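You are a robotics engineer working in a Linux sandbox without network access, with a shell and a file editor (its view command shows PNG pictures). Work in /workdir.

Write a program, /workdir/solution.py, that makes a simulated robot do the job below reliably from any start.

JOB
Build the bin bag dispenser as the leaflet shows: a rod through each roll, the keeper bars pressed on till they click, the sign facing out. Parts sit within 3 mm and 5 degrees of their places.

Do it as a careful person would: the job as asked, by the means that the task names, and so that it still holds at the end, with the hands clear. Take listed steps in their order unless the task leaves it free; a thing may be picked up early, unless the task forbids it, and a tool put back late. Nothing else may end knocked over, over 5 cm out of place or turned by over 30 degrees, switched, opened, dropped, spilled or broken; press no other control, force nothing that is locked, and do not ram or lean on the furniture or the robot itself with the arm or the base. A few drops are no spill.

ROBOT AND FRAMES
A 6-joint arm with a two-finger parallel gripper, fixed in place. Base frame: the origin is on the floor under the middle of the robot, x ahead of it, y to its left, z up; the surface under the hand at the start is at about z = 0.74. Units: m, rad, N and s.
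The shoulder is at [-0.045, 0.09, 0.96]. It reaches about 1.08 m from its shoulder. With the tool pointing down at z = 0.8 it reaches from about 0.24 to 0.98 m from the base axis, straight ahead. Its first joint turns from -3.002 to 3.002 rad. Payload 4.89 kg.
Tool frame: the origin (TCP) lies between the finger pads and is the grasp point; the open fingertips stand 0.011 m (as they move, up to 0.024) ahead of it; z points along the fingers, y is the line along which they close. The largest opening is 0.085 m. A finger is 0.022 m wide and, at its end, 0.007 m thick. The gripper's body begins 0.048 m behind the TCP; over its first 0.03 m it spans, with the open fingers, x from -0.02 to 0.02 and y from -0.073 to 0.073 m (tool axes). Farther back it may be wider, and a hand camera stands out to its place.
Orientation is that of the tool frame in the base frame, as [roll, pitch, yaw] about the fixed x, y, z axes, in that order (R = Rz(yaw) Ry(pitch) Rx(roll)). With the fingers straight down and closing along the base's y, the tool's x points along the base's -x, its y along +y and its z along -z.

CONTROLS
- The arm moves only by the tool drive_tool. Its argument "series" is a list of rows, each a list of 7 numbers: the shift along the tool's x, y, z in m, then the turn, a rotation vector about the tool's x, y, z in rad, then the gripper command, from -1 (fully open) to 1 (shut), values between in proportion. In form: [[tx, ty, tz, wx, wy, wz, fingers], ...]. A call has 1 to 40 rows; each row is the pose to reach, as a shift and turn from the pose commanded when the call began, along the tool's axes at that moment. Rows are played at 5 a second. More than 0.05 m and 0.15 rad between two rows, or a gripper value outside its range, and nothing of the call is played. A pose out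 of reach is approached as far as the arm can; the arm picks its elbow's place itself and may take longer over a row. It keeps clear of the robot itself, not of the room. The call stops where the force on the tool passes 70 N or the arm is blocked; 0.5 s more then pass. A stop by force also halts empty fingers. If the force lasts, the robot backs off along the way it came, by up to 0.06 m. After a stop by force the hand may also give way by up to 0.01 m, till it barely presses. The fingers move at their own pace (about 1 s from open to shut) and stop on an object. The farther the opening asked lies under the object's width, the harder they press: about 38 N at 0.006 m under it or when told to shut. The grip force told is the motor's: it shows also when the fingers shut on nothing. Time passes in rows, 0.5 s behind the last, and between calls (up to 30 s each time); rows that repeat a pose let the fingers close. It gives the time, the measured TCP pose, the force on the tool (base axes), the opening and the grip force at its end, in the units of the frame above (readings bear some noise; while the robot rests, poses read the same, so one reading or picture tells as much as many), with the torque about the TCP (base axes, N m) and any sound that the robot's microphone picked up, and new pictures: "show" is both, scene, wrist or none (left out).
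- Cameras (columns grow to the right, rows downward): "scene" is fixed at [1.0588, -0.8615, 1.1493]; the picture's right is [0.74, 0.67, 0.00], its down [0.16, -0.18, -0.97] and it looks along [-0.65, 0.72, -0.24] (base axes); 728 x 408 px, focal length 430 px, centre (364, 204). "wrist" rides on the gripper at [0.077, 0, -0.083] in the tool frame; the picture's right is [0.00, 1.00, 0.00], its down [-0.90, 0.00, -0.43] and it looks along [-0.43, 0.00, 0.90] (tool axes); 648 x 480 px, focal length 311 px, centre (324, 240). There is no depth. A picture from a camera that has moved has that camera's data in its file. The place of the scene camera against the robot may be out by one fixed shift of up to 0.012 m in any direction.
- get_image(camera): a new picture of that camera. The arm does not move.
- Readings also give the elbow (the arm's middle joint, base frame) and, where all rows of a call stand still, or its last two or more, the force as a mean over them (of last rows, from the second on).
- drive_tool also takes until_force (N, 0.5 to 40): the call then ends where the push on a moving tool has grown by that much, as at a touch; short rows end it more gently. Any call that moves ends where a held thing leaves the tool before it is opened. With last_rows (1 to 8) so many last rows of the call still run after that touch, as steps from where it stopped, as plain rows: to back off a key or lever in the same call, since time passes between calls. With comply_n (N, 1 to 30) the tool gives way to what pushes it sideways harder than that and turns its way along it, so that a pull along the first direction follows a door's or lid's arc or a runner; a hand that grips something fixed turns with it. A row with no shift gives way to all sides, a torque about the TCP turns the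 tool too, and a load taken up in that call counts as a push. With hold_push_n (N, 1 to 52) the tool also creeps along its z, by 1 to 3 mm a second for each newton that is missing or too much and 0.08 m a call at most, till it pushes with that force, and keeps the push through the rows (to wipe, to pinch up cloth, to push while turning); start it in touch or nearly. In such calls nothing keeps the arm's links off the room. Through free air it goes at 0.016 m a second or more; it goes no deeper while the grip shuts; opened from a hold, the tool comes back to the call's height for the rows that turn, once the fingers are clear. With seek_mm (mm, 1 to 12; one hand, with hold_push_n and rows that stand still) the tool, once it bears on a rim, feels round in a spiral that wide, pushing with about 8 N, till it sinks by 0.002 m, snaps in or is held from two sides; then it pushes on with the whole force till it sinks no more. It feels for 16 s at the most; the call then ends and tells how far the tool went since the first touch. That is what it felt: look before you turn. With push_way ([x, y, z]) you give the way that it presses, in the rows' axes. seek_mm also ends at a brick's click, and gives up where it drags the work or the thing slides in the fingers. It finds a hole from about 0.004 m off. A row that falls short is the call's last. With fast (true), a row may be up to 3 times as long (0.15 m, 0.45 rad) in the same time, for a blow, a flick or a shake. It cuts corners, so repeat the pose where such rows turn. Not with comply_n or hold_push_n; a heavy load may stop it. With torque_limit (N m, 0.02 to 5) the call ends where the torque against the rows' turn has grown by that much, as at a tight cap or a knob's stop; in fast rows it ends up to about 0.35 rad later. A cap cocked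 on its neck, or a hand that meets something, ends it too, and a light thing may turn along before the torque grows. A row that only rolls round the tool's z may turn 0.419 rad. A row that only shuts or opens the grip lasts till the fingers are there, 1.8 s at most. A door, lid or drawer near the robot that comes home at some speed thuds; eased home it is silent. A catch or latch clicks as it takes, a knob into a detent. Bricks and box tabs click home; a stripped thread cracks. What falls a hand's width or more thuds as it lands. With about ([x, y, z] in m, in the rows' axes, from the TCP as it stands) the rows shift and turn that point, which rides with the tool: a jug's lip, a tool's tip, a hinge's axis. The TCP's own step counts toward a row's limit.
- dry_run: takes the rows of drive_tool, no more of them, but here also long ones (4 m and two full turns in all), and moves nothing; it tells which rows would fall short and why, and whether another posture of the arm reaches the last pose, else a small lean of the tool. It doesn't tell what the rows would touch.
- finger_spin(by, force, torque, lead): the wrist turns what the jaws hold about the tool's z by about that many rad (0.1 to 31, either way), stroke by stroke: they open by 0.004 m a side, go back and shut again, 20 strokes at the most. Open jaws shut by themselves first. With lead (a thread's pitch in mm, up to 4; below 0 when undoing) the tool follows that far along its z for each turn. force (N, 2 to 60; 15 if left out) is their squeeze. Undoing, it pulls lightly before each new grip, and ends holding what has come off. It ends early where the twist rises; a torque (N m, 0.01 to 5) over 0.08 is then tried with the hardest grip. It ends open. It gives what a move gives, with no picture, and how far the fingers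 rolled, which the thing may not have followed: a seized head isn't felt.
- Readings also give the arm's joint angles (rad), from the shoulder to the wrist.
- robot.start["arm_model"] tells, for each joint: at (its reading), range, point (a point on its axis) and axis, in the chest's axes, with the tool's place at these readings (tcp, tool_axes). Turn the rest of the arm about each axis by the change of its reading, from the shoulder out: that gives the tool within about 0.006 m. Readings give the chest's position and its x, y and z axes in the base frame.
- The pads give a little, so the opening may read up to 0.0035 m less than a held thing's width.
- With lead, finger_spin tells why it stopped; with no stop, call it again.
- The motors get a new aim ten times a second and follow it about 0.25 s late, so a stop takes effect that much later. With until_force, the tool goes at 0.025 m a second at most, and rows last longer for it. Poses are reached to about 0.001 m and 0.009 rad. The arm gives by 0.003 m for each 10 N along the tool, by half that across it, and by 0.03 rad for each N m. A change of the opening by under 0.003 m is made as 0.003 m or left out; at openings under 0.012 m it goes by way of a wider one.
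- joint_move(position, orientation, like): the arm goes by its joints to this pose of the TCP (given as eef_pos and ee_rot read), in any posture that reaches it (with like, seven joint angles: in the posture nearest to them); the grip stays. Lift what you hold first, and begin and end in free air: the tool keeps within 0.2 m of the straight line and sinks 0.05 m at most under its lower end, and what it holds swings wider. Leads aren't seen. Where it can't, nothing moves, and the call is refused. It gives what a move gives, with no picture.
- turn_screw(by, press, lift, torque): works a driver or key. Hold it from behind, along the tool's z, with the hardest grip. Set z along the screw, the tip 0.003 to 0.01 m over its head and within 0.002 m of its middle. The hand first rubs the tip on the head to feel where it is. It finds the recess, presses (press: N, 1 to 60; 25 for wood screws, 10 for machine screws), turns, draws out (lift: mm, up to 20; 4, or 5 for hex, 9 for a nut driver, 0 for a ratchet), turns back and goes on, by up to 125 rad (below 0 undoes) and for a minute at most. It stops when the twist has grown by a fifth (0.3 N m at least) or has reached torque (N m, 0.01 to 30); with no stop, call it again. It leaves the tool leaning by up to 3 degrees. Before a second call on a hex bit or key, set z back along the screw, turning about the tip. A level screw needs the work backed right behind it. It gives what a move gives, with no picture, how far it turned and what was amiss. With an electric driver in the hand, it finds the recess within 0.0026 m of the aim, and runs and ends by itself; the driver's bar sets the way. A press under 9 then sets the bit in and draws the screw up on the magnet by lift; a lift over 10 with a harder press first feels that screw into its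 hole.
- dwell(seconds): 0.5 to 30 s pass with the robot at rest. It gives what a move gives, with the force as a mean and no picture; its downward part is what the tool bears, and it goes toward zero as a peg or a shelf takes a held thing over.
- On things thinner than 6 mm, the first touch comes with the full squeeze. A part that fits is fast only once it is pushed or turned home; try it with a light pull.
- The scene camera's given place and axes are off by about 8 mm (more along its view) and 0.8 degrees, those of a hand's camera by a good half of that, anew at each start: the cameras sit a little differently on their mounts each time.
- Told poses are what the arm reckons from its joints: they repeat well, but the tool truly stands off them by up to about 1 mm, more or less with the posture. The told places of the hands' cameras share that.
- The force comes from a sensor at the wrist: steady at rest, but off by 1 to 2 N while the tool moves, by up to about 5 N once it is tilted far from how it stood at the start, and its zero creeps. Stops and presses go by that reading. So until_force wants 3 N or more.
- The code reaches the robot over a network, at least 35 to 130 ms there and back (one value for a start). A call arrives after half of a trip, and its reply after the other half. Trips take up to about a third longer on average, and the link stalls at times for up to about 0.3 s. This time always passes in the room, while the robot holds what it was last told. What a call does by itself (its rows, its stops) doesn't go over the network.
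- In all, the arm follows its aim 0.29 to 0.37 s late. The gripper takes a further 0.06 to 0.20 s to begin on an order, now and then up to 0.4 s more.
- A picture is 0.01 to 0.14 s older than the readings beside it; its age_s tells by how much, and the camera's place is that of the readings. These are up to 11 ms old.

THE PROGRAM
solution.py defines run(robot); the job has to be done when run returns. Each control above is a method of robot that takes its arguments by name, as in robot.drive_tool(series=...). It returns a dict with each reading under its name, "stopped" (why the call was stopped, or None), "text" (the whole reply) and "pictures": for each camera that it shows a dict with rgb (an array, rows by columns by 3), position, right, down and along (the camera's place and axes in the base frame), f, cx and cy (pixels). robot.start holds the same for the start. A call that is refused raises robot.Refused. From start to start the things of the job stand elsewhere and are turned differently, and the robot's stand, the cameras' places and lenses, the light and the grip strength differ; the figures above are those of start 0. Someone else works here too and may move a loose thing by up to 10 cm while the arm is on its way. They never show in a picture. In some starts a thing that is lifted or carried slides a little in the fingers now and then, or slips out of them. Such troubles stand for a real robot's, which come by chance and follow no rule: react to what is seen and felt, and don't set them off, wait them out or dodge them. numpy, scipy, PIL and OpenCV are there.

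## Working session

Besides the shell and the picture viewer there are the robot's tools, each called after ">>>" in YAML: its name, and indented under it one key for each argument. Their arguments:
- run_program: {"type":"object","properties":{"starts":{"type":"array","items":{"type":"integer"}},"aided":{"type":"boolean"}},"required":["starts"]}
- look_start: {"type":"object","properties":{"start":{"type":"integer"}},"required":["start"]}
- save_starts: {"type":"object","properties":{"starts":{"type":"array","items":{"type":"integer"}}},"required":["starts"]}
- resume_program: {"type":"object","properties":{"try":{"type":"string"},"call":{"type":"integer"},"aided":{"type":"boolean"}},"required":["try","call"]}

Start 0 reads:
t: 0.0
eef_pos: [0.3089, 0.4935, 1.083]
ee_rot: [-3.141, 0.002, 3.141]
ft_force: [0.0, 0.0, 0.0]
wrist_torque: [0.0, 0.0, 0.0]
opening: 0.0851
gripper_force: 0.2
joint angles: [0.859, 0.113, 0.0, 1.604, 1.717, 1.573, 0.86]
elbow: [0.086, 0.0409, 1.3822]
chest position: [0.0, -0.0001, 0.9601]
chest axes: [[1.0, 0.0, 0.0], [0.0, 1.0, 0.0], [0.0, 0.0, 1.0]]
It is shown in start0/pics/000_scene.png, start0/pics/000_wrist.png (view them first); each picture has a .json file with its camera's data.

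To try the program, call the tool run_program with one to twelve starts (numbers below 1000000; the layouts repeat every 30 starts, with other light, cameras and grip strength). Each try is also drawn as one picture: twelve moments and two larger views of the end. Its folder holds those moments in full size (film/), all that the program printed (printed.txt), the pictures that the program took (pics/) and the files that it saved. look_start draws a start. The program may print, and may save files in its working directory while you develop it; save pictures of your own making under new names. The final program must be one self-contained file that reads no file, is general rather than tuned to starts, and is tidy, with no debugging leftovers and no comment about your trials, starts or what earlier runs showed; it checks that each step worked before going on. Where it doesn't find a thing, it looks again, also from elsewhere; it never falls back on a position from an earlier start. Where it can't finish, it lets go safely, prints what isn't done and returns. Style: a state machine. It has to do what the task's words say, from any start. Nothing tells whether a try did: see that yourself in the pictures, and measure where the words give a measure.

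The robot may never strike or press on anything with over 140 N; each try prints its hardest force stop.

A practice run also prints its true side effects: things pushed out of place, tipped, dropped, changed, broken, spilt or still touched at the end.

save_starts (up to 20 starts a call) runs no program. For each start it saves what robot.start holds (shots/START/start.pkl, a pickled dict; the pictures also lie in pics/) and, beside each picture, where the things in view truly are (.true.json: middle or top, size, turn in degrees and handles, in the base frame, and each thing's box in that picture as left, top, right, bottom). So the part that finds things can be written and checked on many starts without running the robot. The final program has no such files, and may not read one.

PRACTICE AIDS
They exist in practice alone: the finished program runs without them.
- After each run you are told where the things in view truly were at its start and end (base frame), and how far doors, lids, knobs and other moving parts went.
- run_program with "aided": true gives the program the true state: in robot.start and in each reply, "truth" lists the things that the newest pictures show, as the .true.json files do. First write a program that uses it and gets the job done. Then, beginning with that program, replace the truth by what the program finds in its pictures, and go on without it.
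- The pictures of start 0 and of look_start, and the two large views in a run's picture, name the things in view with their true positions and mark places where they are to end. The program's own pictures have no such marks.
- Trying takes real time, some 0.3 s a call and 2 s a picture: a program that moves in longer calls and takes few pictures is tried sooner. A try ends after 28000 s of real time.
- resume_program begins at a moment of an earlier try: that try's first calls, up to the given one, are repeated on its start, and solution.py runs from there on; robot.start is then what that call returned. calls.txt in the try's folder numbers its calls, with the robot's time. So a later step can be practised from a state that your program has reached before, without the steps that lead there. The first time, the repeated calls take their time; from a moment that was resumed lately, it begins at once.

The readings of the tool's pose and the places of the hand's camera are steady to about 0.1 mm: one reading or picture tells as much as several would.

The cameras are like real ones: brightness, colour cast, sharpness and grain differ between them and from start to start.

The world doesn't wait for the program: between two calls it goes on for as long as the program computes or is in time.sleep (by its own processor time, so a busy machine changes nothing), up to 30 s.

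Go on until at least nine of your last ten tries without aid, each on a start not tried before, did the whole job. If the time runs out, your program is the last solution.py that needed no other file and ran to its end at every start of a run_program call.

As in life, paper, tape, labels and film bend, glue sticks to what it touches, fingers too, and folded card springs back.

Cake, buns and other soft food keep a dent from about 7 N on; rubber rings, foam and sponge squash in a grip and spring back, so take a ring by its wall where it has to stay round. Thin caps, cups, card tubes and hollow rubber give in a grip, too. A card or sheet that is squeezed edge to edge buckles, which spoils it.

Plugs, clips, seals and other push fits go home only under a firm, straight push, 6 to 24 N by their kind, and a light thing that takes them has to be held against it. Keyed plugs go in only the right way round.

```bash
cd /workdir; ls -laR . | head -50; cat start0/pics/*.json; nproc; free -g; python3 -V; pip list 2>/dev/null | head -50
```

```text
.:
total 16
drwxr-xr-x  4 agent agent 4096 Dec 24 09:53 .
drwxr-xr-x 22 root  root  4096 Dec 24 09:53 ..
drwxr-xr-x  2 agent agent 4096 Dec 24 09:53 pics
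drwxr-xr-x  3 agent agent 4096 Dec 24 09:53 start0

./pics:
total 8
drwxr-xr-x 2 agent agent 4096 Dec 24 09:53 .
drwxr-xr-x 4 agent agent 4096 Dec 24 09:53 ..

./start0:
total 12
drwxr-xr-x 3 agent agent 4096 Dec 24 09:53 .
drwxr-xr-x 4 agent agent 4096 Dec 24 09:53 ..
drwxr-xr-x 2 agent agent 4096 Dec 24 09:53 pics

./start0/pics:
total 920
drwxr-xr-x 2 agent agent   4096 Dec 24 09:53 .
drwxr-xr-x 3 agent agent   4096 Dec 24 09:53 ..
-rw-r--r-- 1 agent agent    197 Jan  1  1970 000_scene.json
-rw-r--r-- 1 agent agent 487732 Jan  1  1970 000_scene.png
-rw-r--r-- 1 agent agent    196 Jan  1  1970 000_wrist.json
-rw-r--r-- 1 agent agent 430436 Jan  1  1970 000_wrist.png
{"position": [1.0588, -0.8615, 1.1493], "right": [0.7406, 0.672, 0.0], "down": [0.1591, -0.1753, -0.9716], "along": [-0.6529, 0.7195, -0.2367], "f": 430.1, "cx": 364.0, "cy": 204.0, "age_s": 0.046}{"position": [0.2325, 0.4939, 1.1664], "right": [0.0014, 1.0, 0.0001], "down": [0.9018, -0.0013, 0.4322], "along": [0.4322, -0.0004, -0.9018], "f": 310.6, "cx": 324.0, "cy": 240.0, "age_s": 0.019}2
               total        used        free      shared  buff/cache   available
Mem:               3           0           3           0           0           3
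Swap:              0           0           0
Python 3.13.15
```

View /workdir/start0/pics/000_scene.png

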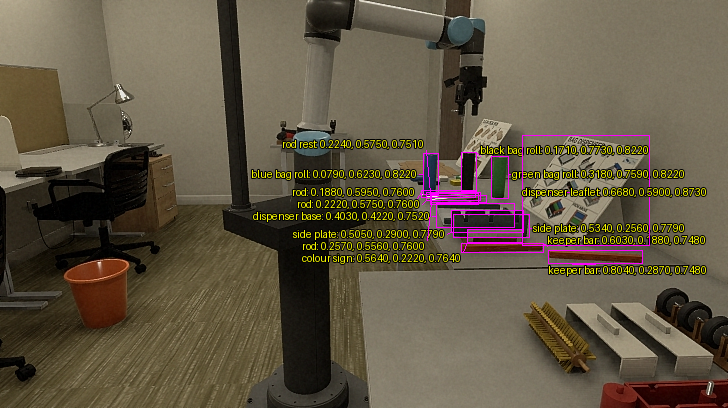

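View /workdir/start0/pics/000_wrist.png

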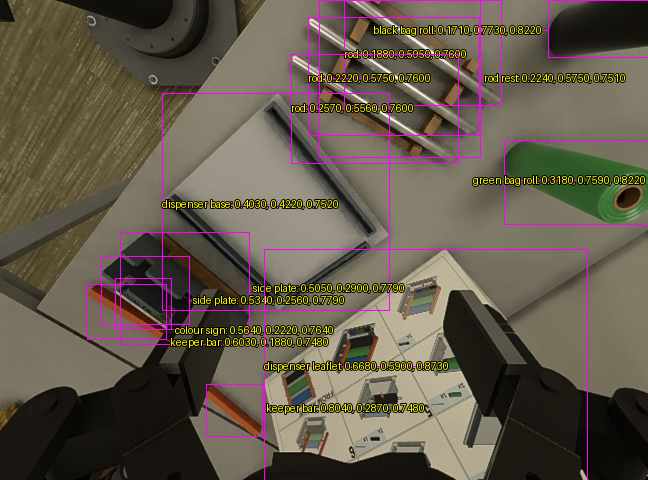

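>>> save_starts:
  starts: [0,1,2,3,4,5,6,7,8,9,10,11,12,13,14,15,16,17,18,19]

```text
shots/0: start.pkl, pics/000_scene.true.json, pics/000_wrist.true.json
shots/1: start.pkl, pics/000_scene.true.json, pics/000_wrist.true.json
shots/2: start.pkl, pics/000_scene.true.json, pics/000_wrist.true.json
shots/3: start.pkl, pics/000_scene.true.json, pics/000_wrist.true.json
shots/4: start.pkl, pics/000_scene.true.json, pics/000_wrist.true.json
shots/5: start.pkl, pics/000_scene.true.json, pics/000_wrist.true.json
shots/6: start.pkl, pics/000_scene.true.json, pics/000_wrist.true.json
shots/7: start.pkl, pics/000_scene.true.json, pics/000_wrist.true.json
shots/8: start.pkl, pics/000_scene.true.json, pics/000_wrist.true.json
shots/9: start.pkl, pics/000_scene.true.json, pics/000_wrist.true.json
shots/10: start.pkl, pics/000_scene.true.json, pics/000_wrist.true.json
shots/11: start.pkl, pics/000_scene.true.json, pics/000_wrist.true.json
shots/12: start.pkl, pics/000_scene.true.json, pics/000_wrist.true.json
shots/13: start.pkl, pics/000_scene.true.json, pics/000_wrist.true.json
shots/14: start.pkl, pics/000_scene.true.json, pics/000_wrist.true.json
shots/15: start.pkl, pics/000_scene.true.json, pics/000_wrist.true.json
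shots/16: start.pkl, pics/000_scene.true.json, pics/000_wrist.true.json
shots/17: start.pkl, pics/000_scene.true.json, pics/000_wrist.true.json
shots/18: start.pkl, pics/000_scene.true.json, pics/000_wrist.true.json
shots/19: start.pkl, pics/000_scene.true.json, pics/000_wrist.true.json
```

```bash
cd /workdir; ls -R shots/0; cat shots/0/pics/*.true.json; python3 -c "
import pickle
s=pickle.load(open('shots/0/start.pkl','rb'))
for k,v in s.items():
    if k!='pictures': print(k,v)
    else:
        for c,p in v.items(): print(c,{a:(b if a!='rgb' else b.shape) for a,b in p.items()})
"
```

```text
shots/0:
pics
start.pkl

shots/0/pics:
000_scene.json
000_scene.png
000_scene.true.json
000_wrist.json
000_wrist.png
000_wrist.true.json
{"time_s": 0.0, "things": [{"name": "dispenser base", "centre": [0.403, 0.422, 0.752], "size": [0.224, 0.248, 0.024], "yaw": 129.0, "tilt": 0, "foot_top_z": [0.74, 0.764], "box": [436, 203, 514, 227]}, {"name": "side plate", "centre": [0.505, 0.29, 0.779], "size": [0.006, 0.21, 0.066], "yaw": -49.0, "tilt": 0, "foot_top_z": [0.746, 0.812], "box": [451, 210, 523, 232]}, {"name": "side plate", "centre": [0.534, 0.256, 0.779], "size": [0.006, 0.21, 0.066], "yaw": -49.0, "tilt": 0, "foot_top_z": [0.746, 0.812], "box": [453, 214, 529, 237]}, {"name": "rod", "centre": [0.188, 0.595, 0.76], "size": [0.012, 0.012, 0.236], "yaw": -29.0, "tilt": 90, "foot_top_z": [0.753, 0.767], "box": [421, 190, 475, 197]}, {"name": "black bag roll", "centre": [0.171, 0.773, 0.822], "size": [0.052, 0.052, 0.164], "yaw": -11.0, "tilt": 0, "foot_top_z": [0.74, 0.904], "box": [461, 152, 476, 191]}, {"name": "rod", "centre": [0.222, 0.575, 0.76], "size": [0.012, 0.012, 0.236], "yaw": -29.0, "tilt": 90, "foot_top_z": [0.753, 0.767], "box": [426, 192, 480, 200]}, {"name": "green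 bag roll", "centre": [0.318, 0.759, 0.822], "size": [0.052, 0.052, 0.164], "yaw": 0.0, "tilt": 0, "foot_top_z": [0.74, 0.904], "box": [491, 156, 508, 198]}, {"name": "rod", "centre": [0.257, 0.556, 0.76], "size": [0.012, 0.012, 0.236], "yaw": -29.0, "tilt": 90, "foot_top_z": [0.753, 0.767], "box": [431, 195, 486, 202]}, {"name": "blue bag roll", "centre": [0.079, 0.623, 0.822], "size": [0.052, 0.052, 0.164], "yaw": 114.0, "tilt": 0, "foot_top_z": [0.74, 0.904], "box": [423, 153, 438, 194]}, {"name": "colour sign", "centre": [0.564, 0.222, 0.764], "size": [0.15, 0.004, 0.036], "yaw": -139.0, "tilt": 0, "foot_top_z": [0.746, 0.782], "box": [467, 229, 522, 242]}, {"name": "keeper bar", "centre": [0.603, 0.188, 0.748], "size": [0.016, 0.219, 0.017], "yaw": -44.0, "tilt": 0, "foot_top_z": [0.74, 0.757], "box": [461, 243, 543, 252]}, {"name": "keeper bar", "centre": [0.804, 0.287, 0.748], "size": [0.016, 0.219, 0.017], "yaw": -56.0, "tilt": 0, "foot_top_z": [0.74, 0.757], "box": [548, 250, 642, 263]}, {"name": "rod rest", "centre": [0.224, 0.575, 0.751], "size": [0.144, 0.12, 0.022], "yaw": 61.0, "tilt": 0, "foot_top_z": [0.74, 0.762], "box": [430, 193, 478, 204]}, {"name": "dispenser leaflet", "centre": [0.668, 0.59, 0.873], "size": [0.42, 0.193, 0.265], "yaw": -46.0, "tilt": 0, "foot_top_z": [0.74, 1.005], "box": [522, 135, 649, 245]}]}{"time_s": 0.0, "things": [{"name": "dispenser base", "centre": [0.403, 0.422, 0.752], "size": [0.224, 0.248, 0.024], "yaw": 129.0, "tilt": 0, "foot_top_z": [0.74, 0.764], "box": [162, 93, 389, 310]}, {"name": "side plate", "centre": [0.505, 0.29, 0.779], "size": [0.006, 0.21, 0.066], "yaw": -49.0, "tilt": 0, "foot_top_z": [0.746, 0.812], "box": [120, 232, 249, 344]}, {"name": "side plate", "centre": [0.534, 0.256, 0.779], "size": [0.006, 0.21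, 0.066], "yaw": -49.0, "tilt": 0, "foot_top_z": [0.746, 0.812], "box": [101, 256, 189, 324]}, {"name": "rod", "centre": [0.188, 0.595, 0.76], "size": [0.012, 0.012, 0.236], "yaw": -29.0, "tilt": 90, "foot_top_z": [0.753, 0.767], "box": [344, 0, 501, 105]}, {"name": "black bag roll", "centre": [0.171, 0.773, 0.822], "size": [0.052, 0.052, 0.164], "yaw": -11.0, "tilt": 0, "foot_top_z": [0.74, 0.904], "box": [548, 0, 648, 57]}, {"name": "rod", "centre": [0.222, 0.575, 0.76], "size": [0.012, 0.012, 0.236], "yaw": -29.0, "tilt": 90, "foot_top_z": [0.753, 0.767], "box": [308, 17, 479, 135]}, {"name": "green bag roll", "centre": [0.318, 0.759, 0.822], "size": [0.052, 0.052, 0.164], "yaw": 0.0, "tilt": 0, "foot_top_z": [0.74, 0.904], "box": [504, 140, 648, 224]}, {"name": "rod", "centre": [0.257, 0.556, 0.76], "size": [0.012, 0.012, 0.236], "yaw": -29.0, "tilt": 90, "foot_top_z": [0.753, 0.767], "box": [291, 54, 458, 163]}, {"name": "blue bag roll", "centre": [0.079, 0.623, 0.822], "size": [0.052, 0.052, 0.164], "yaw": 114.0, "tilt": 0, "foot_top_z": [0.74, 0.904]}, {"name": "colour sign", "centre": [0.564, 0.222, 0.764], "size": [0.15, 0.004, 0.036], "yaw": -139.0, "tilt": 0, "foot_top_z": [0.746, 0.782], "box": [115, 278, 171, 329]}, {"name": "keeper bar", "centre": [0.603, 0.188, 0.748], "size": [0.016, 0.219, 0.017], "yaw": -44.0, "tilt": 0, "foot_top_z": [0.74, 0.757], "box": [87, 284, 166, 339]}, {"name": "keeper bar", "centre": [0.804, 0.287, 0.748], "size": [0.016, 0.219, 0.017], "yaw": -56.0, "tilt": 0, "foot_top_z": [0.74, 0.757], "box": [206, 384, 262, 436]}, {"name": "rod rest", "centre": [0.224, 0.575, 0.751], "size": [0.144, 0.12, 0.022], "yaw": 61.0, "tilt": 0, "foot_top_z": [0.74, 0.762], "box": [319, 0, 480, 157]}, {"name": "dispenser leaflet", "centre": [0.668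, 0.59, 0.873], "size": [0.42, 0.193, 0.265], "yaw": -46.0, "tilt": 0, "foot_top_z": [0.74, 1.005], "box": [264, 249, 587, 480]}]}stopped None
text t: 0.0
eef_pos: [0.3089, 0.4935, 1.083]
ee_rot: [-3.141, 0.002, 3.141]
ft_force: [0.0, 0.0, 0.0]
wrist_torque: [0.0, 0.0, 0.0]
opening: 0.0851
gripper_force: 0.2
joint angles: [0.859, 0.113, 0.0, 1.604, 1.717, 1.573, 0.86]
elbow: [0.086, 0.0409, 1.3822]
chest position: [0.0, -0.0001, 0.9601]
chest axes: [[1.0, 0.0, 0.0], [0.0, 1.0, 0.0], [0.0, 0.0, 1.0]]
t 0.0
eef_pos [0.3089, 0.4935, 1.083]
ee_rot [-3.141, 0.002, 3.141]
ft_force [0.0, 0.0, 0.0]
wrist_torque [0.0, 0.0, 0.0]
opening 0.0851
gripper_force 0.2
joint angles [0.859, 0.113, 0.0, 1.604, 1.717, 1.573, 0.86]
elbow [0.086, 0.0409, 1.3822]
chest position [0.0, -0.0001, 0.9601]
chest axes [[1.0, 0.0, 0.0], [0.0, 1.0, 0.0], [0.0, 0.0, 1.0]]
scene {'position': array([ 1.0588, -0.8615,  1.1493]), 'right': array([0.7406, 0.672 , 0.    ]), 'down': array([ 0.1591, -0.1753, -0.9716]), 'along': array([-0.6529,  0.7195, -0.2367]), 'f': 430.1, 'cx': 364.0, 'cy': 204.0, 'age_s': 0.046, 'rgb': (408, 728, 3)}
wrist {'position': array([0.2325, 0.4939, 1.1664]), 'right': array([1.4e-03, 1.0e+00, 1.0e-04]), 'down': array([ 0.9018, -0.0013,  0.4322]), 'along': array([ 4.322e-01, -4.000e-04, -9.018e-01]), 'f': 310.6, 'cx': 324.0, 'cy': 240.0, 'age_s': 0.019, 'rgb': (480, 648, 3)}
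arm_model {'at': [0.85923, 0.11414, 0.0, 1.60308, 1.7181, 1.57184, 0.85957], 'range': [[-2.96706, 2.96706], [-1.65806, 1.95477], [0.0, 0.0], [0.03491, 2.86234], [-1.15192, 4.76475], [-2.96706, 2.96706], [-3.05433, 3.05433]], 'point': [[0.06, 0.0, 0.0], [-0.0445, 0.0901, 0.0], [-0.0445, 0.0901, 0.0], [0.0863, 0.0412, 0.4222], [0.3396, 0.3349, 0.365], [0.2434, 0.4179, 0.365], [0.3088, 0.4936, 0.2651]], 'axis': [[0.0, 0.0, 1.0], [-0.7573, 0.653, 0.0], [0.0, 0.0, 0.0], [-0.7573, 0.653, 0.0], [0.7573, -0.653, 0.0], [-0.653, -0.7573, -0.0007], [0.0012, -0.0001, -1.0]], 'slides': [False, False, False, False, False, False, False], 'tcp': [0.309, 0.4936, 0.123], 'tool_axes': [[-1.0, 0.0004, -0.0012], [0.0004, 1.0, -0.0001], [0.0012, -0.0001, -1.0]]}
```

>>> save_starts:
  starts: [20,21,22,23,24,25,26,27,28,29]

```text
shots/20: start.pkl, pics/000_scene.true.json, pics/000_wrist.true.json
shots/21: start.pkl, pics/000_scene.true.json, pics/000_wrist.true.json
shots/22: start.pkl, pics/000_scene.true.json, pics/000_wrist.true.json
shots/23: start.pkl, pics/000_scene.true.json, pics/000_wrist.true.json
shots/24: start.pkl, pics/000_scene.true.json, pics/000_wrist.true.json
shots/25: start.pkl, pics/000_scene.true.json, pics/000_wrist.true.json
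shots/26: start.pkl, pics/000_scene.true.json, pics/000_wrist.true.json
shots/27: start.pkl, pics/000_scene.true.json, pics/000_wrist.true.json
shots/28: start.pkl, pics/000_scene.true.json, pics/000_wrist.true.json
shots/29: start.pkl, pics/000_scene.true.json, pics/000_wrist.true.json
```

```bash
cd /workdir; mkdir -p dev v; cat > dev/lay.py <<'E'
import json,pickle,numpy as np,cv2
for s in range(30):
    st=pickle.load(open(f'shots/{s}/start.pkl','rb'))
    T={}
    a=json.load(open(f'shots/{s}/pics/000_scene.true.json'))['things']
    b=json.load(open(f'shots/{s}/pics/000_wrist.true.json'))['things']
    th=a+[x for x in b if not any(y['name']==x['name'] and y['centre']==x['centre'] for y in a)]
    print('==',s,st['eef_pos'],st['ee_rot'],st['chest position'],st['pictures']['scene']['position'],st['pictures']['wrist']['f'])
    for t in th: print('   ',t['name'],t['centre'],t['size'],t['yaw'],t['tilt'])
E
python3 dev/lay.py > v/lay.txt; head -95 v/lay.txt; grep == v/lay.txt
```

```text
== 0 [0.3089, 0.4935, 1.083] [-3.141, 0.002, 3.141] [0.0, -0.0001, 0.9601] [ 1.0588 -0.8615  1.1493] 310.6
    dispenser base [0.403, 0.422, 0.752] [0.224, 0.248, 0.024] 129.0 0
    side plate [0.505, 0.29, 0.779] [0.006, 0.21, 0.066] -49.0 0
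    side plate [0.534, 0.256, 0.779] [0.006, 0.21, 0.066] -49.0 0
    rod [0.188, 0.595, 0.76] [0.012, 0.012, 0.236] -29.0 90
    black bag roll [0.171, 0.773, 0.822] [0.052, 0.052, 0.164] -11.0 0
    rod [0.222, 0.575, 0.76] [0.012, 0.012, 0.236] -29.0 90
    green bag roll [0.318, 0.759, 0.822] [0.052, 0.052, 0.164] 0.0 0
    rod [0.257, 0.556, 0.76] [0.012, 0.012, 0.236] -29.0 90
    blue bag roll [0.079, 0.623, 0.822] [0.052, 0.052, 0.164] 114.0 0
    colour sign [0.564, 0.222, 0.764] [0.15, 0.004, 0.036] -139.0 0
    keeper bar [0.603, 0.188, 0.748] [0.016, 0.219, 0.017] -44.0 0
    keeper bar [0.804, 0.287, 0.748] [0.016, 0.219, 0.017] -56.0 0
    rod rest [0.224, 0.575, 0.751] [0.144, 0.12, 0.022] 61.0 0
    dispenser leaflet [0.668, 0.59, 0.873] [0.42, 0.193, 0.265] -46.0 0
== 1 [0.5331, 0.1739, 1.0177] [3.141, 0.0, -3.141] [0.0001, -0.0, 0.9599] [ 0.7733 -1.6186  1.173 ] 310.6
    dispenser base [0.573, 0.537, 0.752] [0.224, 0.248, 0.024] -49.0 0
    side plate [0.68, 0.407, 0.779] [0.006, 0.21, 0.066] -37.0 0
    side plate [0.716, 0.38, 0.779] [0.006, 0.21, 0.066] -37.0 0
    rod [0.314, 0.68, 0.76] [0.012, 0.012, 0.236] -44.0 90
    black bag roll [0.314, 0.803, 0.822] [0.052, 0.052, 0.164] 112.0 0
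    rod [0.342, 0.652, 0.76] [0.012, 0.012, 0.236] -44.0 90
    green bag roll [0.468, 0.777, 0.822] [0.052, 0.052, 0.164] 82.0 0
    rod [0.371, 0.624, 0.76] [0.012, 0.012, 0.236] -44.0 90
    blue bag roll [0.211, 0.688, 0.822] [0.052, 0.052, 0.164] -38.0 0
    colour sign [0.753, 0.353, 0.764] [0.15, 0.004, 0.036] -127.0 0
    keeper bar [0.774, 0.286, 0.748] [0.016, 0.219, 0.017] -45.0 0
    keeper bar [0.811, 0.233, 0.748] [0.016, 0.219, 0.017] -29.0 0
    plate rack [0.716, 0.38, 0.75] [0.126, 0.17, 0.02] -37.0 0
== 2 [0.0902, 0.439, 1.0384] [-3.14, 0.0, -3.142] [-0.0001, -0.0, 0.9602] [ 0.8371 -1.5787  1.0199] 310.6
    dispenser base [0.449, 0.497, 0.752] [0.224, 0.248, 0.024] -36.0 0
    side plate [0.571, 0.354, 0.779] [0.006, 0.21, 0.066] -42.0 0
    side plate [0.605, 0.324, 0.779] [0.006, 0.21, 0.066] -42.0 0
    rod [0.287, 0.69, 0.76] [0.012, 0.012, 0.236] -47.0 90
    black bag roll [0.162, 0.746, 0.822] [0.052, 0.052, 0.164] 136.0 0
    rod [0.315, 0.661, 0.76] [0.012, 0.012, 0.236] -47.0 90
    green bag roll [0.269, 0.915, 0.822] [0.052, 0.052, 0.164] 10.0 0
    rod [0.342, 0.631, 0.76] [0.012, 0.012, 0.236] -47.0 90
    blue bag roll [0.067, 0.7, 0.822] [0.052, 0.052, 0.164] 100.0 0
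    colour sign [0.639, 0.294, 0.764] [0.15, 0.004, 0.036] -132.0 0
    keeper bar [0.671, 0.235, 0.748] [0.016, 0.219, 0.017] 140.0 0
    keeper bar [0.714, 0.178, 0.748] [0.016, 0.219, 0.017] 128.0 0
    rod rest [0.315, 0.66, 0.751] [0.144, 0.12, 0.022] 43.0 0
== 3 [0.527, 0.1905, 1.02] [3.142, 0.0, -3.142] [-0.0001, 0.0, 0.96] [ 0.6615 -1.1328  1.1708] 310.6
    dispenser base [0.456, 0.56, 0.752] [0.224, 0.248, 0.024] -56.0 0
    side plate [0.575, 0.433, 0.779] [0.006, 0.21, 0.066] -44.0 0
    side plate [0.608, 0.402, 0.779] [0.006, 0.21, 0.066] -44.0 0
    rod [0.264, 0.745, 0.76] [0.012, 0.012, 0.236] -42.0 90
    black bag roll [0.145, 0.755, 0.822] [0.052, 0.052, 0.164] 38.0 0
    rod [0.293, 0.718, 0.76] [0.012, 0.012, 0.236] -42.0 90
    green bag roll [0.245, 0.902, 0.822] [0.052, 0.052, 0.164] -72.0 0
    rod [0.323, 0.692, 0.76] [0.012, 0.012, 0.236] -42.0 90
    blue bag roll [0.104, 0.836, 0.822] [0.052, 0.052, 0.164] 149.0 0
    colour sign [0.64, 0.371, 0.764] [0.15, 0.004, 0.036] -134.0 0
    keeper bar [0.706, 0.328, 0.748] [0.016, 0.219, 0.017] -42.0 0
    keeper bar [0.721, 0.28, 0.748] [0.016, 0.219, 0.017] 138.0 0
    plate rack [0.608, 0.402, 0.75] [0.126, 0.17, 0.02] -44.0 0
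== 4 [0.5985, 0.1756, 1.0494] [-3.141, 0.0, 3.142] [-0.0001, -0.0001, 0.9599] [ 0.4551 -1.8862  0.9238] 310.6
    dispenser base [0.448, 0.47, 0.752] [0.224, 0.248, 0.024] -44.0 0
    side plate [0.546, 0.358, 0.779] [0.006, 0.21, 0.066] -45.0 0
    side plate [0.578, 0.326, 0.779] [0.006, 0.21, 0.066] -45.0 0
    rod [0.236, 0.661, 0.76] [0.012, 0.012, 0.236] -42.0 90
    black bag roll [0.102, 0.695, 0.822] [0.052, 0.052, 0.164] -103.0 0
    rod [0.266, 0.634, 0.76] [0.012, 0.012, 0.236] -42.0 90
    green bag roll [0.317, 0.871, 0.822] [0.052, 0.052, 0.164] -31.0 0
    rod [0.296, 0.608, 0.76] [0.012, 0.012, 0.236] -42.0 90
    blue bag roll [0.21, 0.751, 0.822] [0.052, 0.052, 0.164] -64.0 0
    colour sign [0.61, 0.295, 0.764] [0.15, 0.004, 0.036] -135.0 0
    keeper bar [0.702, 0.289, 0.748] [0.016, 0.219, 0.017] -31.0 0
    keeper bar [0.709, 0.152, 0.748] [0.016, 0.219, 0.017] 151.0 0
    plate rack [0.578, 0.326, 0.75] [0.126, 0.17, 0.02] -45.0 0
== 5 [0.1389, 0.6189, 1.0601] [-3.14, 0.0, 3.141] [-0.0002, 0.0001, 0.9599] [ 0.9962 -1.1102  1.2676] 310.6
    dispenser base [0.564, 0.43, 0.752] [0.224, 0.248, 0.024] -43.0 0
    side plate [0.668, 0.322, 0.779] [0.006, 0.21, 0.066] -45.0 0
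    side plate [0.7, 0.29, 0.779] [0.006, 0.21, 0.066] -45.0 0
    rod [0.368, 0.63, 0.76] [0.012, 0.012, 0.236] -33.0 90
    black bag roll [0.254, 0.512, 0.822] [0.052, 0.052, 0.164] -140.0 0
    rod [0.402, 0.609, 0.76] [0.012, 0.012, 0.236] -33.0 90
    green bag roll [0.496, 0.802, 0.822] [0.052, 0.052, 0.164] 87.0 0
    rod [0.436, 0.587, 0.76] [0.012, 0.012, 0.236] -33.0 90
    blue bag roll [0.257, 0.698, 0.822] [0.052, 0.052, 0.164] -73.0 0
    colour sign [0.732, 0.258, 0.764] [0.15, 0.004, 0.036] -135.0 0
    keeper bar [0.781, 0.208, 0.748] [0.016, 0.219, 0.017] -48.0 0
    keeper bar [0.841, 0.124, 0.748] [0.016, 0.219, 0.017] -75.0 0
    slide clicker [0.124, 0.76, 0.749] [0.032, 0.1, 0.018] -49.0 0
    travel mouse [0.039, 0.81, 0.754] [0.054, 0.089, 0.028] -40.0 0
    notepad [0.219, 0.849, 0.75] [0.05, 0.05, 0.02] -35.0 0
    rod rest [0.403, 0.608, 0.751] [0.144, 0.12, 0.022] 57.0 0
== 6 [0.6207, 0.1577, 1.0538] [3.141, 0.0, 3.14] [-0.0002, -0.0, 0.9599] [ 0.8026 -2.0844  1.4388] 310.6
    dispenser base [0.391, 0.363, 0.752] [0.224, 0.248, 0.024] -42.0 0
    side plate [0.523, 0.262, 0.779] [0.006, 0.21, 0.066] -50.0 0
    side plate [0.552, 0.228, 0.779] [0.006, 0.21, 0.066] -50.0 0
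    rod [0.193, 0.516, 0.76] [0.012, 0.012, 0.236] -31.0 90
    black bag roll [0.091, 0.629, 0.822] [0.052, 0.052, 0.164] 103.0 0
    rod [0.227, 0.495, 0.76] [0.012, 0.012, 0.236] -31.0 90
== 0 [0.3089, 0.4935, 1.083] [-3.141, 0.002, 3.141] [0.0, -0.0001, 0.9601] [ 1.0588 -0.8615  1.1493] 310.6
== 1 [0.5331, 0.1739, 1.0177] [3.141, 0.0, -3.141] [0.0001, -0.0, 0.9599] [ 0.7733 -1.6186  1.173 ] 310.6
== 2 [0.0902, 0.439, 1.0384] [-3.14, 0.0, -3.142] [-0.0001, -0.0, 0.9602] [ 0.8371 -1.5787  1.0199] 310.6
== 3 [0.527, 0.1905, 1.02] [3.142, 0.0, -3.142] [-0.0001, 0.0, 0.96] [ 0.6615 -1.1328  1.1708] 310.6
== 4 [0.5985, 0.1756, 1.0494] [-3.141, 0.0, 3.142] [-0.0001, -0.0001, 0.9599] [ 0.4551 -1.8862  0.9238] 310.6
== 5 [0.1389, 0.6189, 1.0601] [-3.14, 0.0, 3.141] [-0.0002, 0.0001, 0.9599] [ 0.9962 -1.1102  1.2676] 310.6
== 6 [0.6207, 0.1577, 1.0538] [3.141, 0.0, 3.14] [-0.0002, -0.0, 0.9599] [ 0.8026 -2.0844  1.4388] 310.6
== 7 [0.3598, 0.3382, 1.0456] [3.141, 0.0, 3.141] [0.0002, -0.0004, 0.9601] [ 0.3798 -1.4707  1.1708] 310.6
== 8 [0.4544, 0.278, 0.9963] [-3.142, 0.002, 3.141] [-0.0001, 0.0002, 0.9601] [ 0.5666 -1.4105  1.2781] 310.6
== 9 [0.3601, 0.4973, 1.0685] [3.141, 0.0, 3.141] [0.0001, -0.0003, 0.9602] [ 0.233  -1.4945  1.2527] 310.6
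== 10 [0.4615, 0.4393, 1.0474] [3.142, 0.0, -3.141] [-0.0002, -0.0001, 0.96] [ 0.9233 -1.0554  1.2175] 310.6
== 11 [0.4745, 0.346, 1.0903] [3.142, 0.0, 3.141] [0.0001, -0.0001, 0.9599] [ 1.     -1.4647  1.3454] 310.6
== 12 [0.401, 0.32, 0.9963] [-3.14, -0.003, 3.138] [-0.0, -0.0002, 0.9598] [ 1.0021 -0.8554  1.147 ] 310.6
== 13 [0.5336, 0.1703, 1.0059] [-3.14, 0.0, -3.14] [0.0001, -0.0, 0.9599] [ 0.3992 -1.461   0.942 ] 310.6
== 14 [0.4918, 0.0142, 0.984] [3.141, 0.0, -3.141] [-0.0, 0.0001, 0.96] [ 0.8292 -1.2039  1.2701] 310.6
== 15 [0.4246, 0.2099, 1.0] [-3.142, 0.0, -3.142] [-0.0001, -0.0, 0.96] [ 1.1035 -0.9144  1.1444] 310.6
== 16 [0.339, 0.3674, 1.0721] [3.142, 0.0, 3.141] [-0.0, 0.0001, 0.9599] [ 0.2379 -1.5564  0.9919] 310.6
== 17 [-0.0583, 0.4582, 1.0076] [-3.141, 0.0, -3.141] [0.0002, -0.0001, 0.9599] [ 1.108  -1.3119  1.1964] 310.6
== 18 [0.49, 0.2962, 1.0871] [3.141, 0.0, 3.142] [-0.0, 0.0002, 0.96] [ 0.8994 -1.2619  0.9355] 310.6
== 19 [0.4385, 0.281, 1.0106] [3.142, 0.0, 3.141] [-0.0, 0.0002, 0.96] [-0.0235 -1.5388  1.2927] 310.6
== 20 [0.5458, 0.1274, 1.0518] [-3.141, 0.0, 3.141] [0.0001, 0.0, 0.9601] [ 0.3729 -1.5455  1.042 ] 310.6
== 21 [0.23, 0.3756, 1.0555] [3.141, 0.0, -3.142] [-0.0001, -0.0001, 0.9601] [ 0.6753 -1.11    1.2734] 310.6
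== 22 [0.5482, 0.116, 1.0733] [3.141, 0.0, 3.141] [0.0001, -0.0002, 0.9601] [ 1.1077 -1.5063  1.3332] 310.6
== 23 [0.6342, -0.0574, 1.0182] [-3.14, 0.002, 3.14] [-0.0001, -0.0001, 0.96] [ 0.1166 -2.035   1.1349] 310.6
== 24 [0.3691, 0.3751, 1.0745] [3.141, 0.0, 3.141] [-0.0001, 0.0002, 0.9601] [ 0.4229 -1.5451  1.1757] 310.6
== 25 [0.3497, 0.3767, 1.0879] [-3.141, 0.0, 3.142] [0.0, 0.0001, 0.9601] [-0.0126 -1.5672  1.2544] 310.6
== 26 [0.4819, 0.4285, 1.093] [3.14, 0.0, -3.142] [-0.0001, -0.0, 0.9602] [ 1.1458 -0.7871  1.2881] 310.6
== 27 [0.3641, 0.276, 0.9886] [3.141, -0.002, 3.141] [0.0001, 0.0001, 0.9599] [ 1.2511 -1.7899  1.2443] 310.6
== 28 [0.5019, 0.1371, 1.0844] [-3.14, -0.001, 3.141] [0.0002, -0.0003, 0.9598] [ 0.9112 -1.1678  1.1815] 310.6
== 29 [0.6253, 0.1359, 1.08] [-3.141, 0.002, 3.142] [0.0003, 0.0001, 0.96] [ 0.5893 -1.3776  1.2142] 310.6
```

```bash
cd /workdir; cat > dev/mont.py <<'E'
import sys,cv2,numpy as np
def mont(files,cols,out,scale=1.0,label=True):
    ims=[cv2.imread(f) if isinstance(f,str) else f for f in files]
    h=max(i.shape[0] for i in ims); w=max(i.shape[1] for i in ims)
    rows=(len(ims)+cols-1)//cols
    M=np.zeros((rows*h,cols*w,3),np.uint8)
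    for k,i in enumerate(ims):
        i=i.copy()
        if label and isinstance(files[k],str): cv2.putText(i,files[k][-28:],(3,14),0,0.5,(0,255,255),1)
        M[k//cols*h:k//cols*h+i.shape[0],k%cols*w:k%cols*w+i.shape[1]]=i
    if scale!=1: M=cv2.resize(M,None,fx=scale,fy=scale,interpolation=cv2.INTER_AREA if scale<1 else cv2.INTER_CUBIC)
    cv2.imwrite(out,M)
if __name__=='__main__':
    mont(sys.argv[4:],int(sys.argv[2]),sys.argv[1],float(sys.argv[3]))
E
python3 dev/mont.py v/a.png 3 1 shots/{0,1,2,3,4,5,6,7,8}/pics/000_wrist.png
```

```text
(no output)
```

View /workdir/v/a.png

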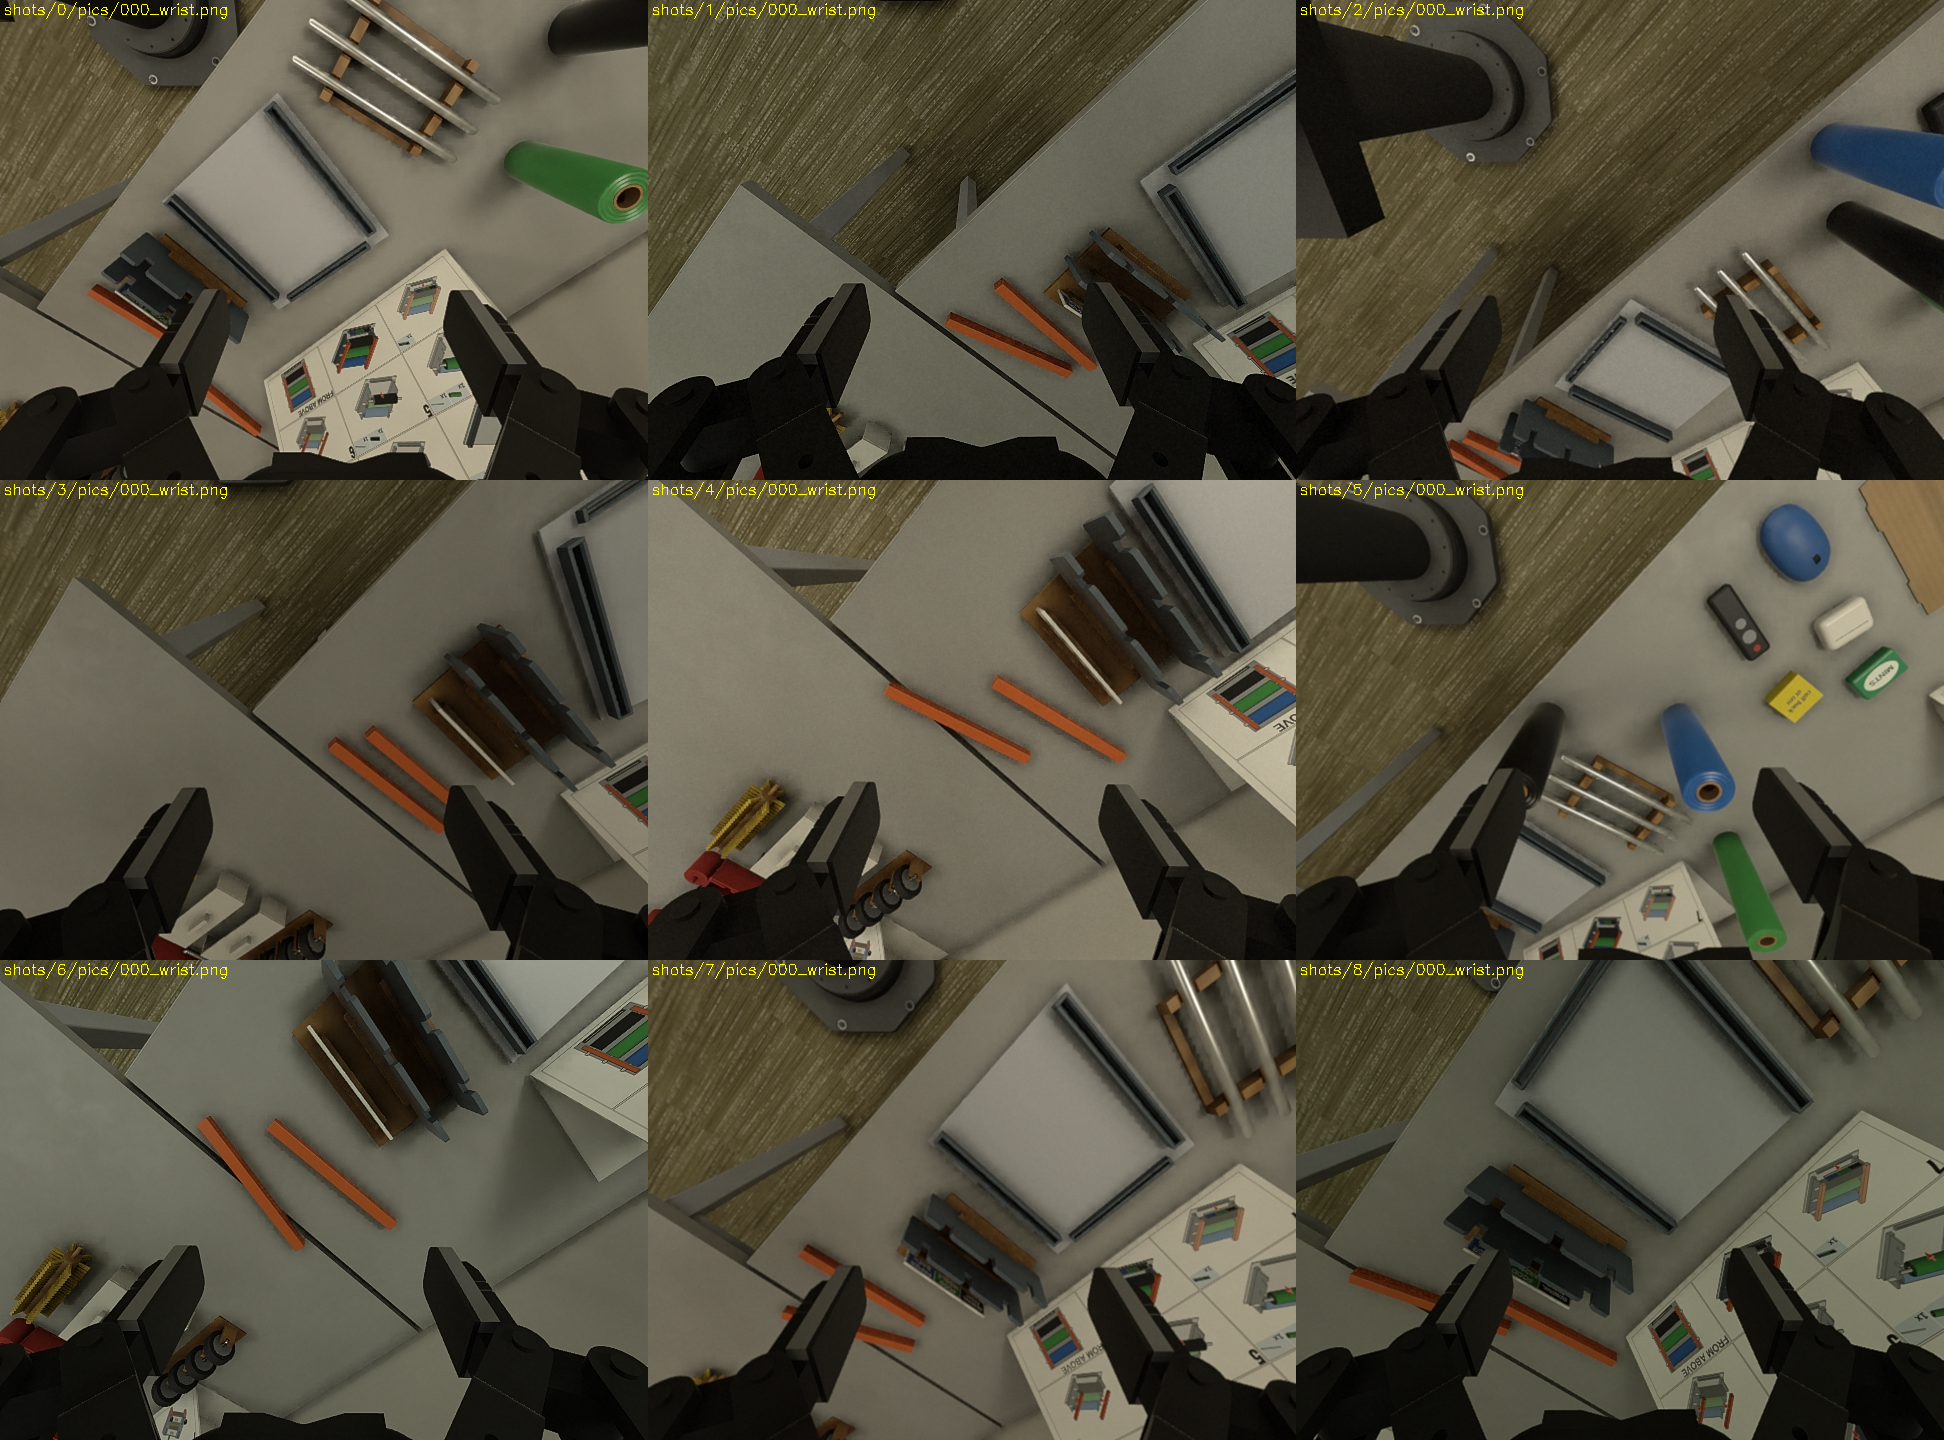

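```bash
cd /workdir; cat > dev/lay2.py <<'E'
import json,pickle,numpy as np,cv2,sys
sys.path.insert(0,'dev')
from mont import mont
ims=[]
def load(s):
    a=json.load(open(f'shots/{s}/pics/000_scene.true.json'))['things']
    b=json.load(open(f'shots/{s}/pics/000_wrist.true.json'))['things']
    return a+[x for x in b if not any(y['name']==x['name'] and y['centre']==x['centre'] for y in a)]
if __name__=='__main__':
  for s in range(30):
    th=load(s)
    im=np.full((330,330,3),255,np.uint8)
    P=lambda x,y:(int(300-(y+0.0)*280),int(300-(x+0.05)*280))
    cv2.circle(im,P(0,0),5,(0,0,0),-1); cv2.circle(im,P(0,0),int(.98*280),(200,200,200),1)
    for t in th:
        c=t['centre'];sz=t['size'];a=np.radians(t['yaw'])
        n=t['name']
        if n=='rod': sz=[0.012,0.236]
        col={'black bag roll':(0,0,0),'green bag roll':(0,160,0),'blue bag roll':(255,0,0),'keeper bar':(0,100,255),'dispenser base':(120,120,120),'side plate':(120,60,0),'rod':(180,0,180),'dispenser leaflet':(0,200,200),'colour sign':(0,0,255)}.get(n,(200,200,150))
        R=np.array([[np.cos(a),-np.sin(a)],[np.sin(a),np.cos(a)]])
        if 'roll' in n: cv2.circle(im,P(*c[:2]),7,col,-1);continue
        pts=[P(*(np.array(c[:2])+R@np.array([i*sz[0]/2,j*sz[1]/2]))) for i,j in((1,1),(1,-1),(-1,-1),(-1,1))]
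        cv2.polylines(im,[np.array(pts)],True,col,1)
        if n in('dispenser base',): cv2.line(im,P(*c[:2]),P(*(np.array(c[:2])+R@[0,-.1])),(0,0,255),1)
    cv2.putText(im,str(s),(3,20),0,0.7,(0,0,0),2)
    ims.append(im)
  mont(ims,6,'v/a.png')
E
python3 dev/lay2.py; grep -E "base|leaflet|sign" v/lay.txt | sort | cut -c1-90;  cut -d[ -f1 v/lay.txt | grep -v == | sort | uniq -c
```

```text
    colour sign [0.521, 0.135, 0.764] [0.15, 0.004, 0.036] -145.0 0
    colour sign [0.556, 0.228, 0.764] [0.15, 0.004, 0.036] -145.0 0
    colour sign [0.564, 0.222, 0.764] [0.15, 0.004, 0.036] -139.0 0
    colour sign [0.581, 0.193, 0.764] [0.15, 0.004, 0.036] -140.0 0
    colour sign [0.587, 0.116, 0.764] [0.15, 0.004, 0.036] -138.0 0
    colour sign [0.589, 0.3, 0.764] [0.15, 0.004, 0.036] -132.0 0
    colour sign [0.61, 0.295, 0.764] [0.15, 0.004, 0.036] -135.0 0
    colour sign [0.613, 0.18, 0.764] [0.15, 0.004, 0.036] -152.0 0
    colour sign [0.632, 0.153, 0.764] [0.15, 0.004, 0.036] -129.0 0
    colour sign [0.639, 0.294, 0.764] [0.15, 0.004, 0.036] -132.0 0
    colour sign [0.64, 0.371, 0.764] [0.15, 0.004, 0.036] -134.0 0
    colour sign [0.661, 0.258, 0.764] [0.15, 0.004, 0.036] -135.0 0
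    colour sign [0.667, 0.265, 0.764] [0.15, 0.004, 0.036] -146.0 0
    colour sign [0.672, 0.353, 0.764] [0.15, 0.004, 0.036] -149.0 0
    colour sign [0.674, 0.205, 0.764] [0.15, 0.004, 0.036] -138.0 0
    colour sign [0.675, 0.219, 0.764] [0.15, 0.004, 0.036] -140.0 0
    colour sign [0.68, 0.26, 0.764] [0.15, 0.004, 0.036] -132.0 0
    colour sign [0.683, 0.196, 0.764] [0.15, 0.004, 0.036] -133.0 0
    colour sign [0.691, 0.226, 0.764] [0.15, 0.004, 0.036] -138.0 0
    colour sign [0.697, 0.293, 0.764] [0.15, 0.004, 0.036] -135.0 0
    colour sign [0.7, 0.379, 0.764] [0.15, 0.004, 0.036] -120.0 0
    colour sign [0.721, 0.231, 0.764] [0.15, 0.004, 0.036] -131.0 0
    colour sign [0.721, 0.263, 0.764] [0.15, 0.004, 0.036] -134.0 0
    colour sign [0.722, 0.203, 0.764] [0.15, 0.004, 0.036] -140.0 0
    colour sign [0.732, 0.258, 0.764] [0.15, 0.004, 0.036] -135.0 0
    colour sign [0.752, 0.312, 0.764] [0.15, 0.004, 0.036] -141.0 0
    colour sign [0.753, 0.353, 0.764] [0.15, 0.004, 0.036] -127.0 0
    colour sign [0.759, 0.209, 0.764] [0.15, 0.004, 0.036] -128.0 0
    colour sign [0.778, 0.308, 0.764] [0.15, 0.004, 0.036] -137.0 0
    colour sign [0.797, 0.239, 0.764] [0.15, 0.004, 0.036] -130.0 0
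    dispenser base [0.382, 0.447, 0.752] [0.224, 0.248, 0.024] 138.0 0
    dispenser base [0.391, 0.363, 0.752] [0.224, 0.248, 0.024] -42.0 0
    dispenser base [0.403, 0.398, 0.752] [0.224, 0.248, 0.024] -48.0 0
    dispenser base [0.403, 0.422, 0.752] [0.224, 0.248, 0.024] 129.0 0
    dispenser base [0.413, 0.445, 0.752] [0.224, 0.248, 0.024] -44.0 0
    dispenser base [0.424, 0.315, 0.752] [0.224, 0.248, 0.024] -41.0 0
    dispenser base [0.439, 0.502, 0.752] [0.224, 0.248, 0.024] -48.0 0
    dispenser base [0.443, 0.33, 0.752] [0.224, 0.248, 0.024] -50.0 0
    dispenser base [0.448, 0.47, 0.752] [0.224, 0.248, 0.024] -44.0 0
    dispenser base [0.449, 0.497, 0.752] [0.224, 0.248, 0.024] -36.0 0
    dispenser base [0.452, 0.39, 0.752] [0.224, 0.248, 0.024] 133.0 0
    dispenser base [0.454, 0.382, 0.752] [0.224, 0.248, 0.024] -45.0 0
    dispenser base [0.456, 0.56, 0.752] [0.224, 0.248, 0.024] -56.0 0
    dispenser base [0.465, 0.446, 0.752] [0.224, 0.248, 0.024] 47.0 0
    dispenser base [0.481, 0.453, 0.752] [0.224, 0.248, 0.024] -45.0 0
    dispenser base [0.485, 0.381, 0.752] [0.224, 0.248, 0.024] -135.0 0
    dispenser base [0.496, 0.55, 0.752] [0.224, 0.248, 0.024] 139.0 0
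    dispenser base [0.501, 0.469, 0.752] [0.224, 0.248, 0.024] -46.0 0
    dispenser base [0.512, 0.417, 0.752] [0.224, 0.248, 0.024] 51.0 0
    dispenser base [0.514, 0.423, 0.752] [0.224, 0.248, 0.024] -51.0 0
    dispenser base [0.527, 0.509, 0.752] [0.224, 0.248, 0.024] -39.0 0
    dispenser base [0.551, 0.457, 0.752] [0.224, 0.248, 0.024] 138.0 0
    dispenser base [0.561, 0.488, 0.752] [0.224, 0.248, 0.024] -45.0 0
    dispenser base [0.564, 0.43, 0.752] [0.224, 0.248, 0.024] -43.0 0
    dispenser base [0.572, 0.463, 0.752] [0.224, 0.248, 0.024] -51.0 0
    dispenser base [0.573, 0.537, 0.752] [0.224, 0.248, 0.024] -49.0 0
    dispenser base [0.575, 0.467, 0.752] [0.224, 0.248, 0.024] -36.0 0
    dispenser base [0.598, 0.462, 0.752] [0.224, 0.248, 0.024] -44.0 0
    dispenser base [0.602, 0.404, 0.752] [0.224, 0.248, 0.024] -49.0 0
    dispenser base [0.611, 0.414, 0.752] [0.224, 0.248, 0.024] -47.0 0
    dispenser leaflet [0.565, 0.642, 0.873] [0.42, 0.193, 0.265] -45.0 0
    dispenser leaflet [0.599, 0.604, 0.873] [0.42, 0.193, 0.265] -40.0 0
    dispenser leaflet [0.625, 0.569, 0.873] [0.42, 0.193, 0.265] -45.0 0
    dispenser leaflet [0.627, 0.611, 0.873] [0.42, 0.193, 0.265] -42.0 0
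    dispenser leaflet [0.663, 0.488, 0.873] [0.42, 0.193, 0.265] -37.0 0
    dispenser leaflet [0.668, 0.59, 0.873] [0.42, 0.193, 0.265] -46.0 0
    dispenser leaflet [0.676, 0.648, 0.873] [0.42, 0.193, 0.265] -45.0 0
    dispenser leaflet [0.731, 0.672, 0.873] [0.42, 0.193, 0.265] -45.0 0
     30     black bag roll 
     30     blue bag roll 
     30     colour sign 
     30     dispenser base 
      8     dispenser leaflet 
     30     green bag roll 
     60     keeper bar 
      1     notepad 
     21     plate rack 
     90     rod 
     14     rod rest 
     60     side plate 
      1     slide clicker 
      1     travel mouse 
```

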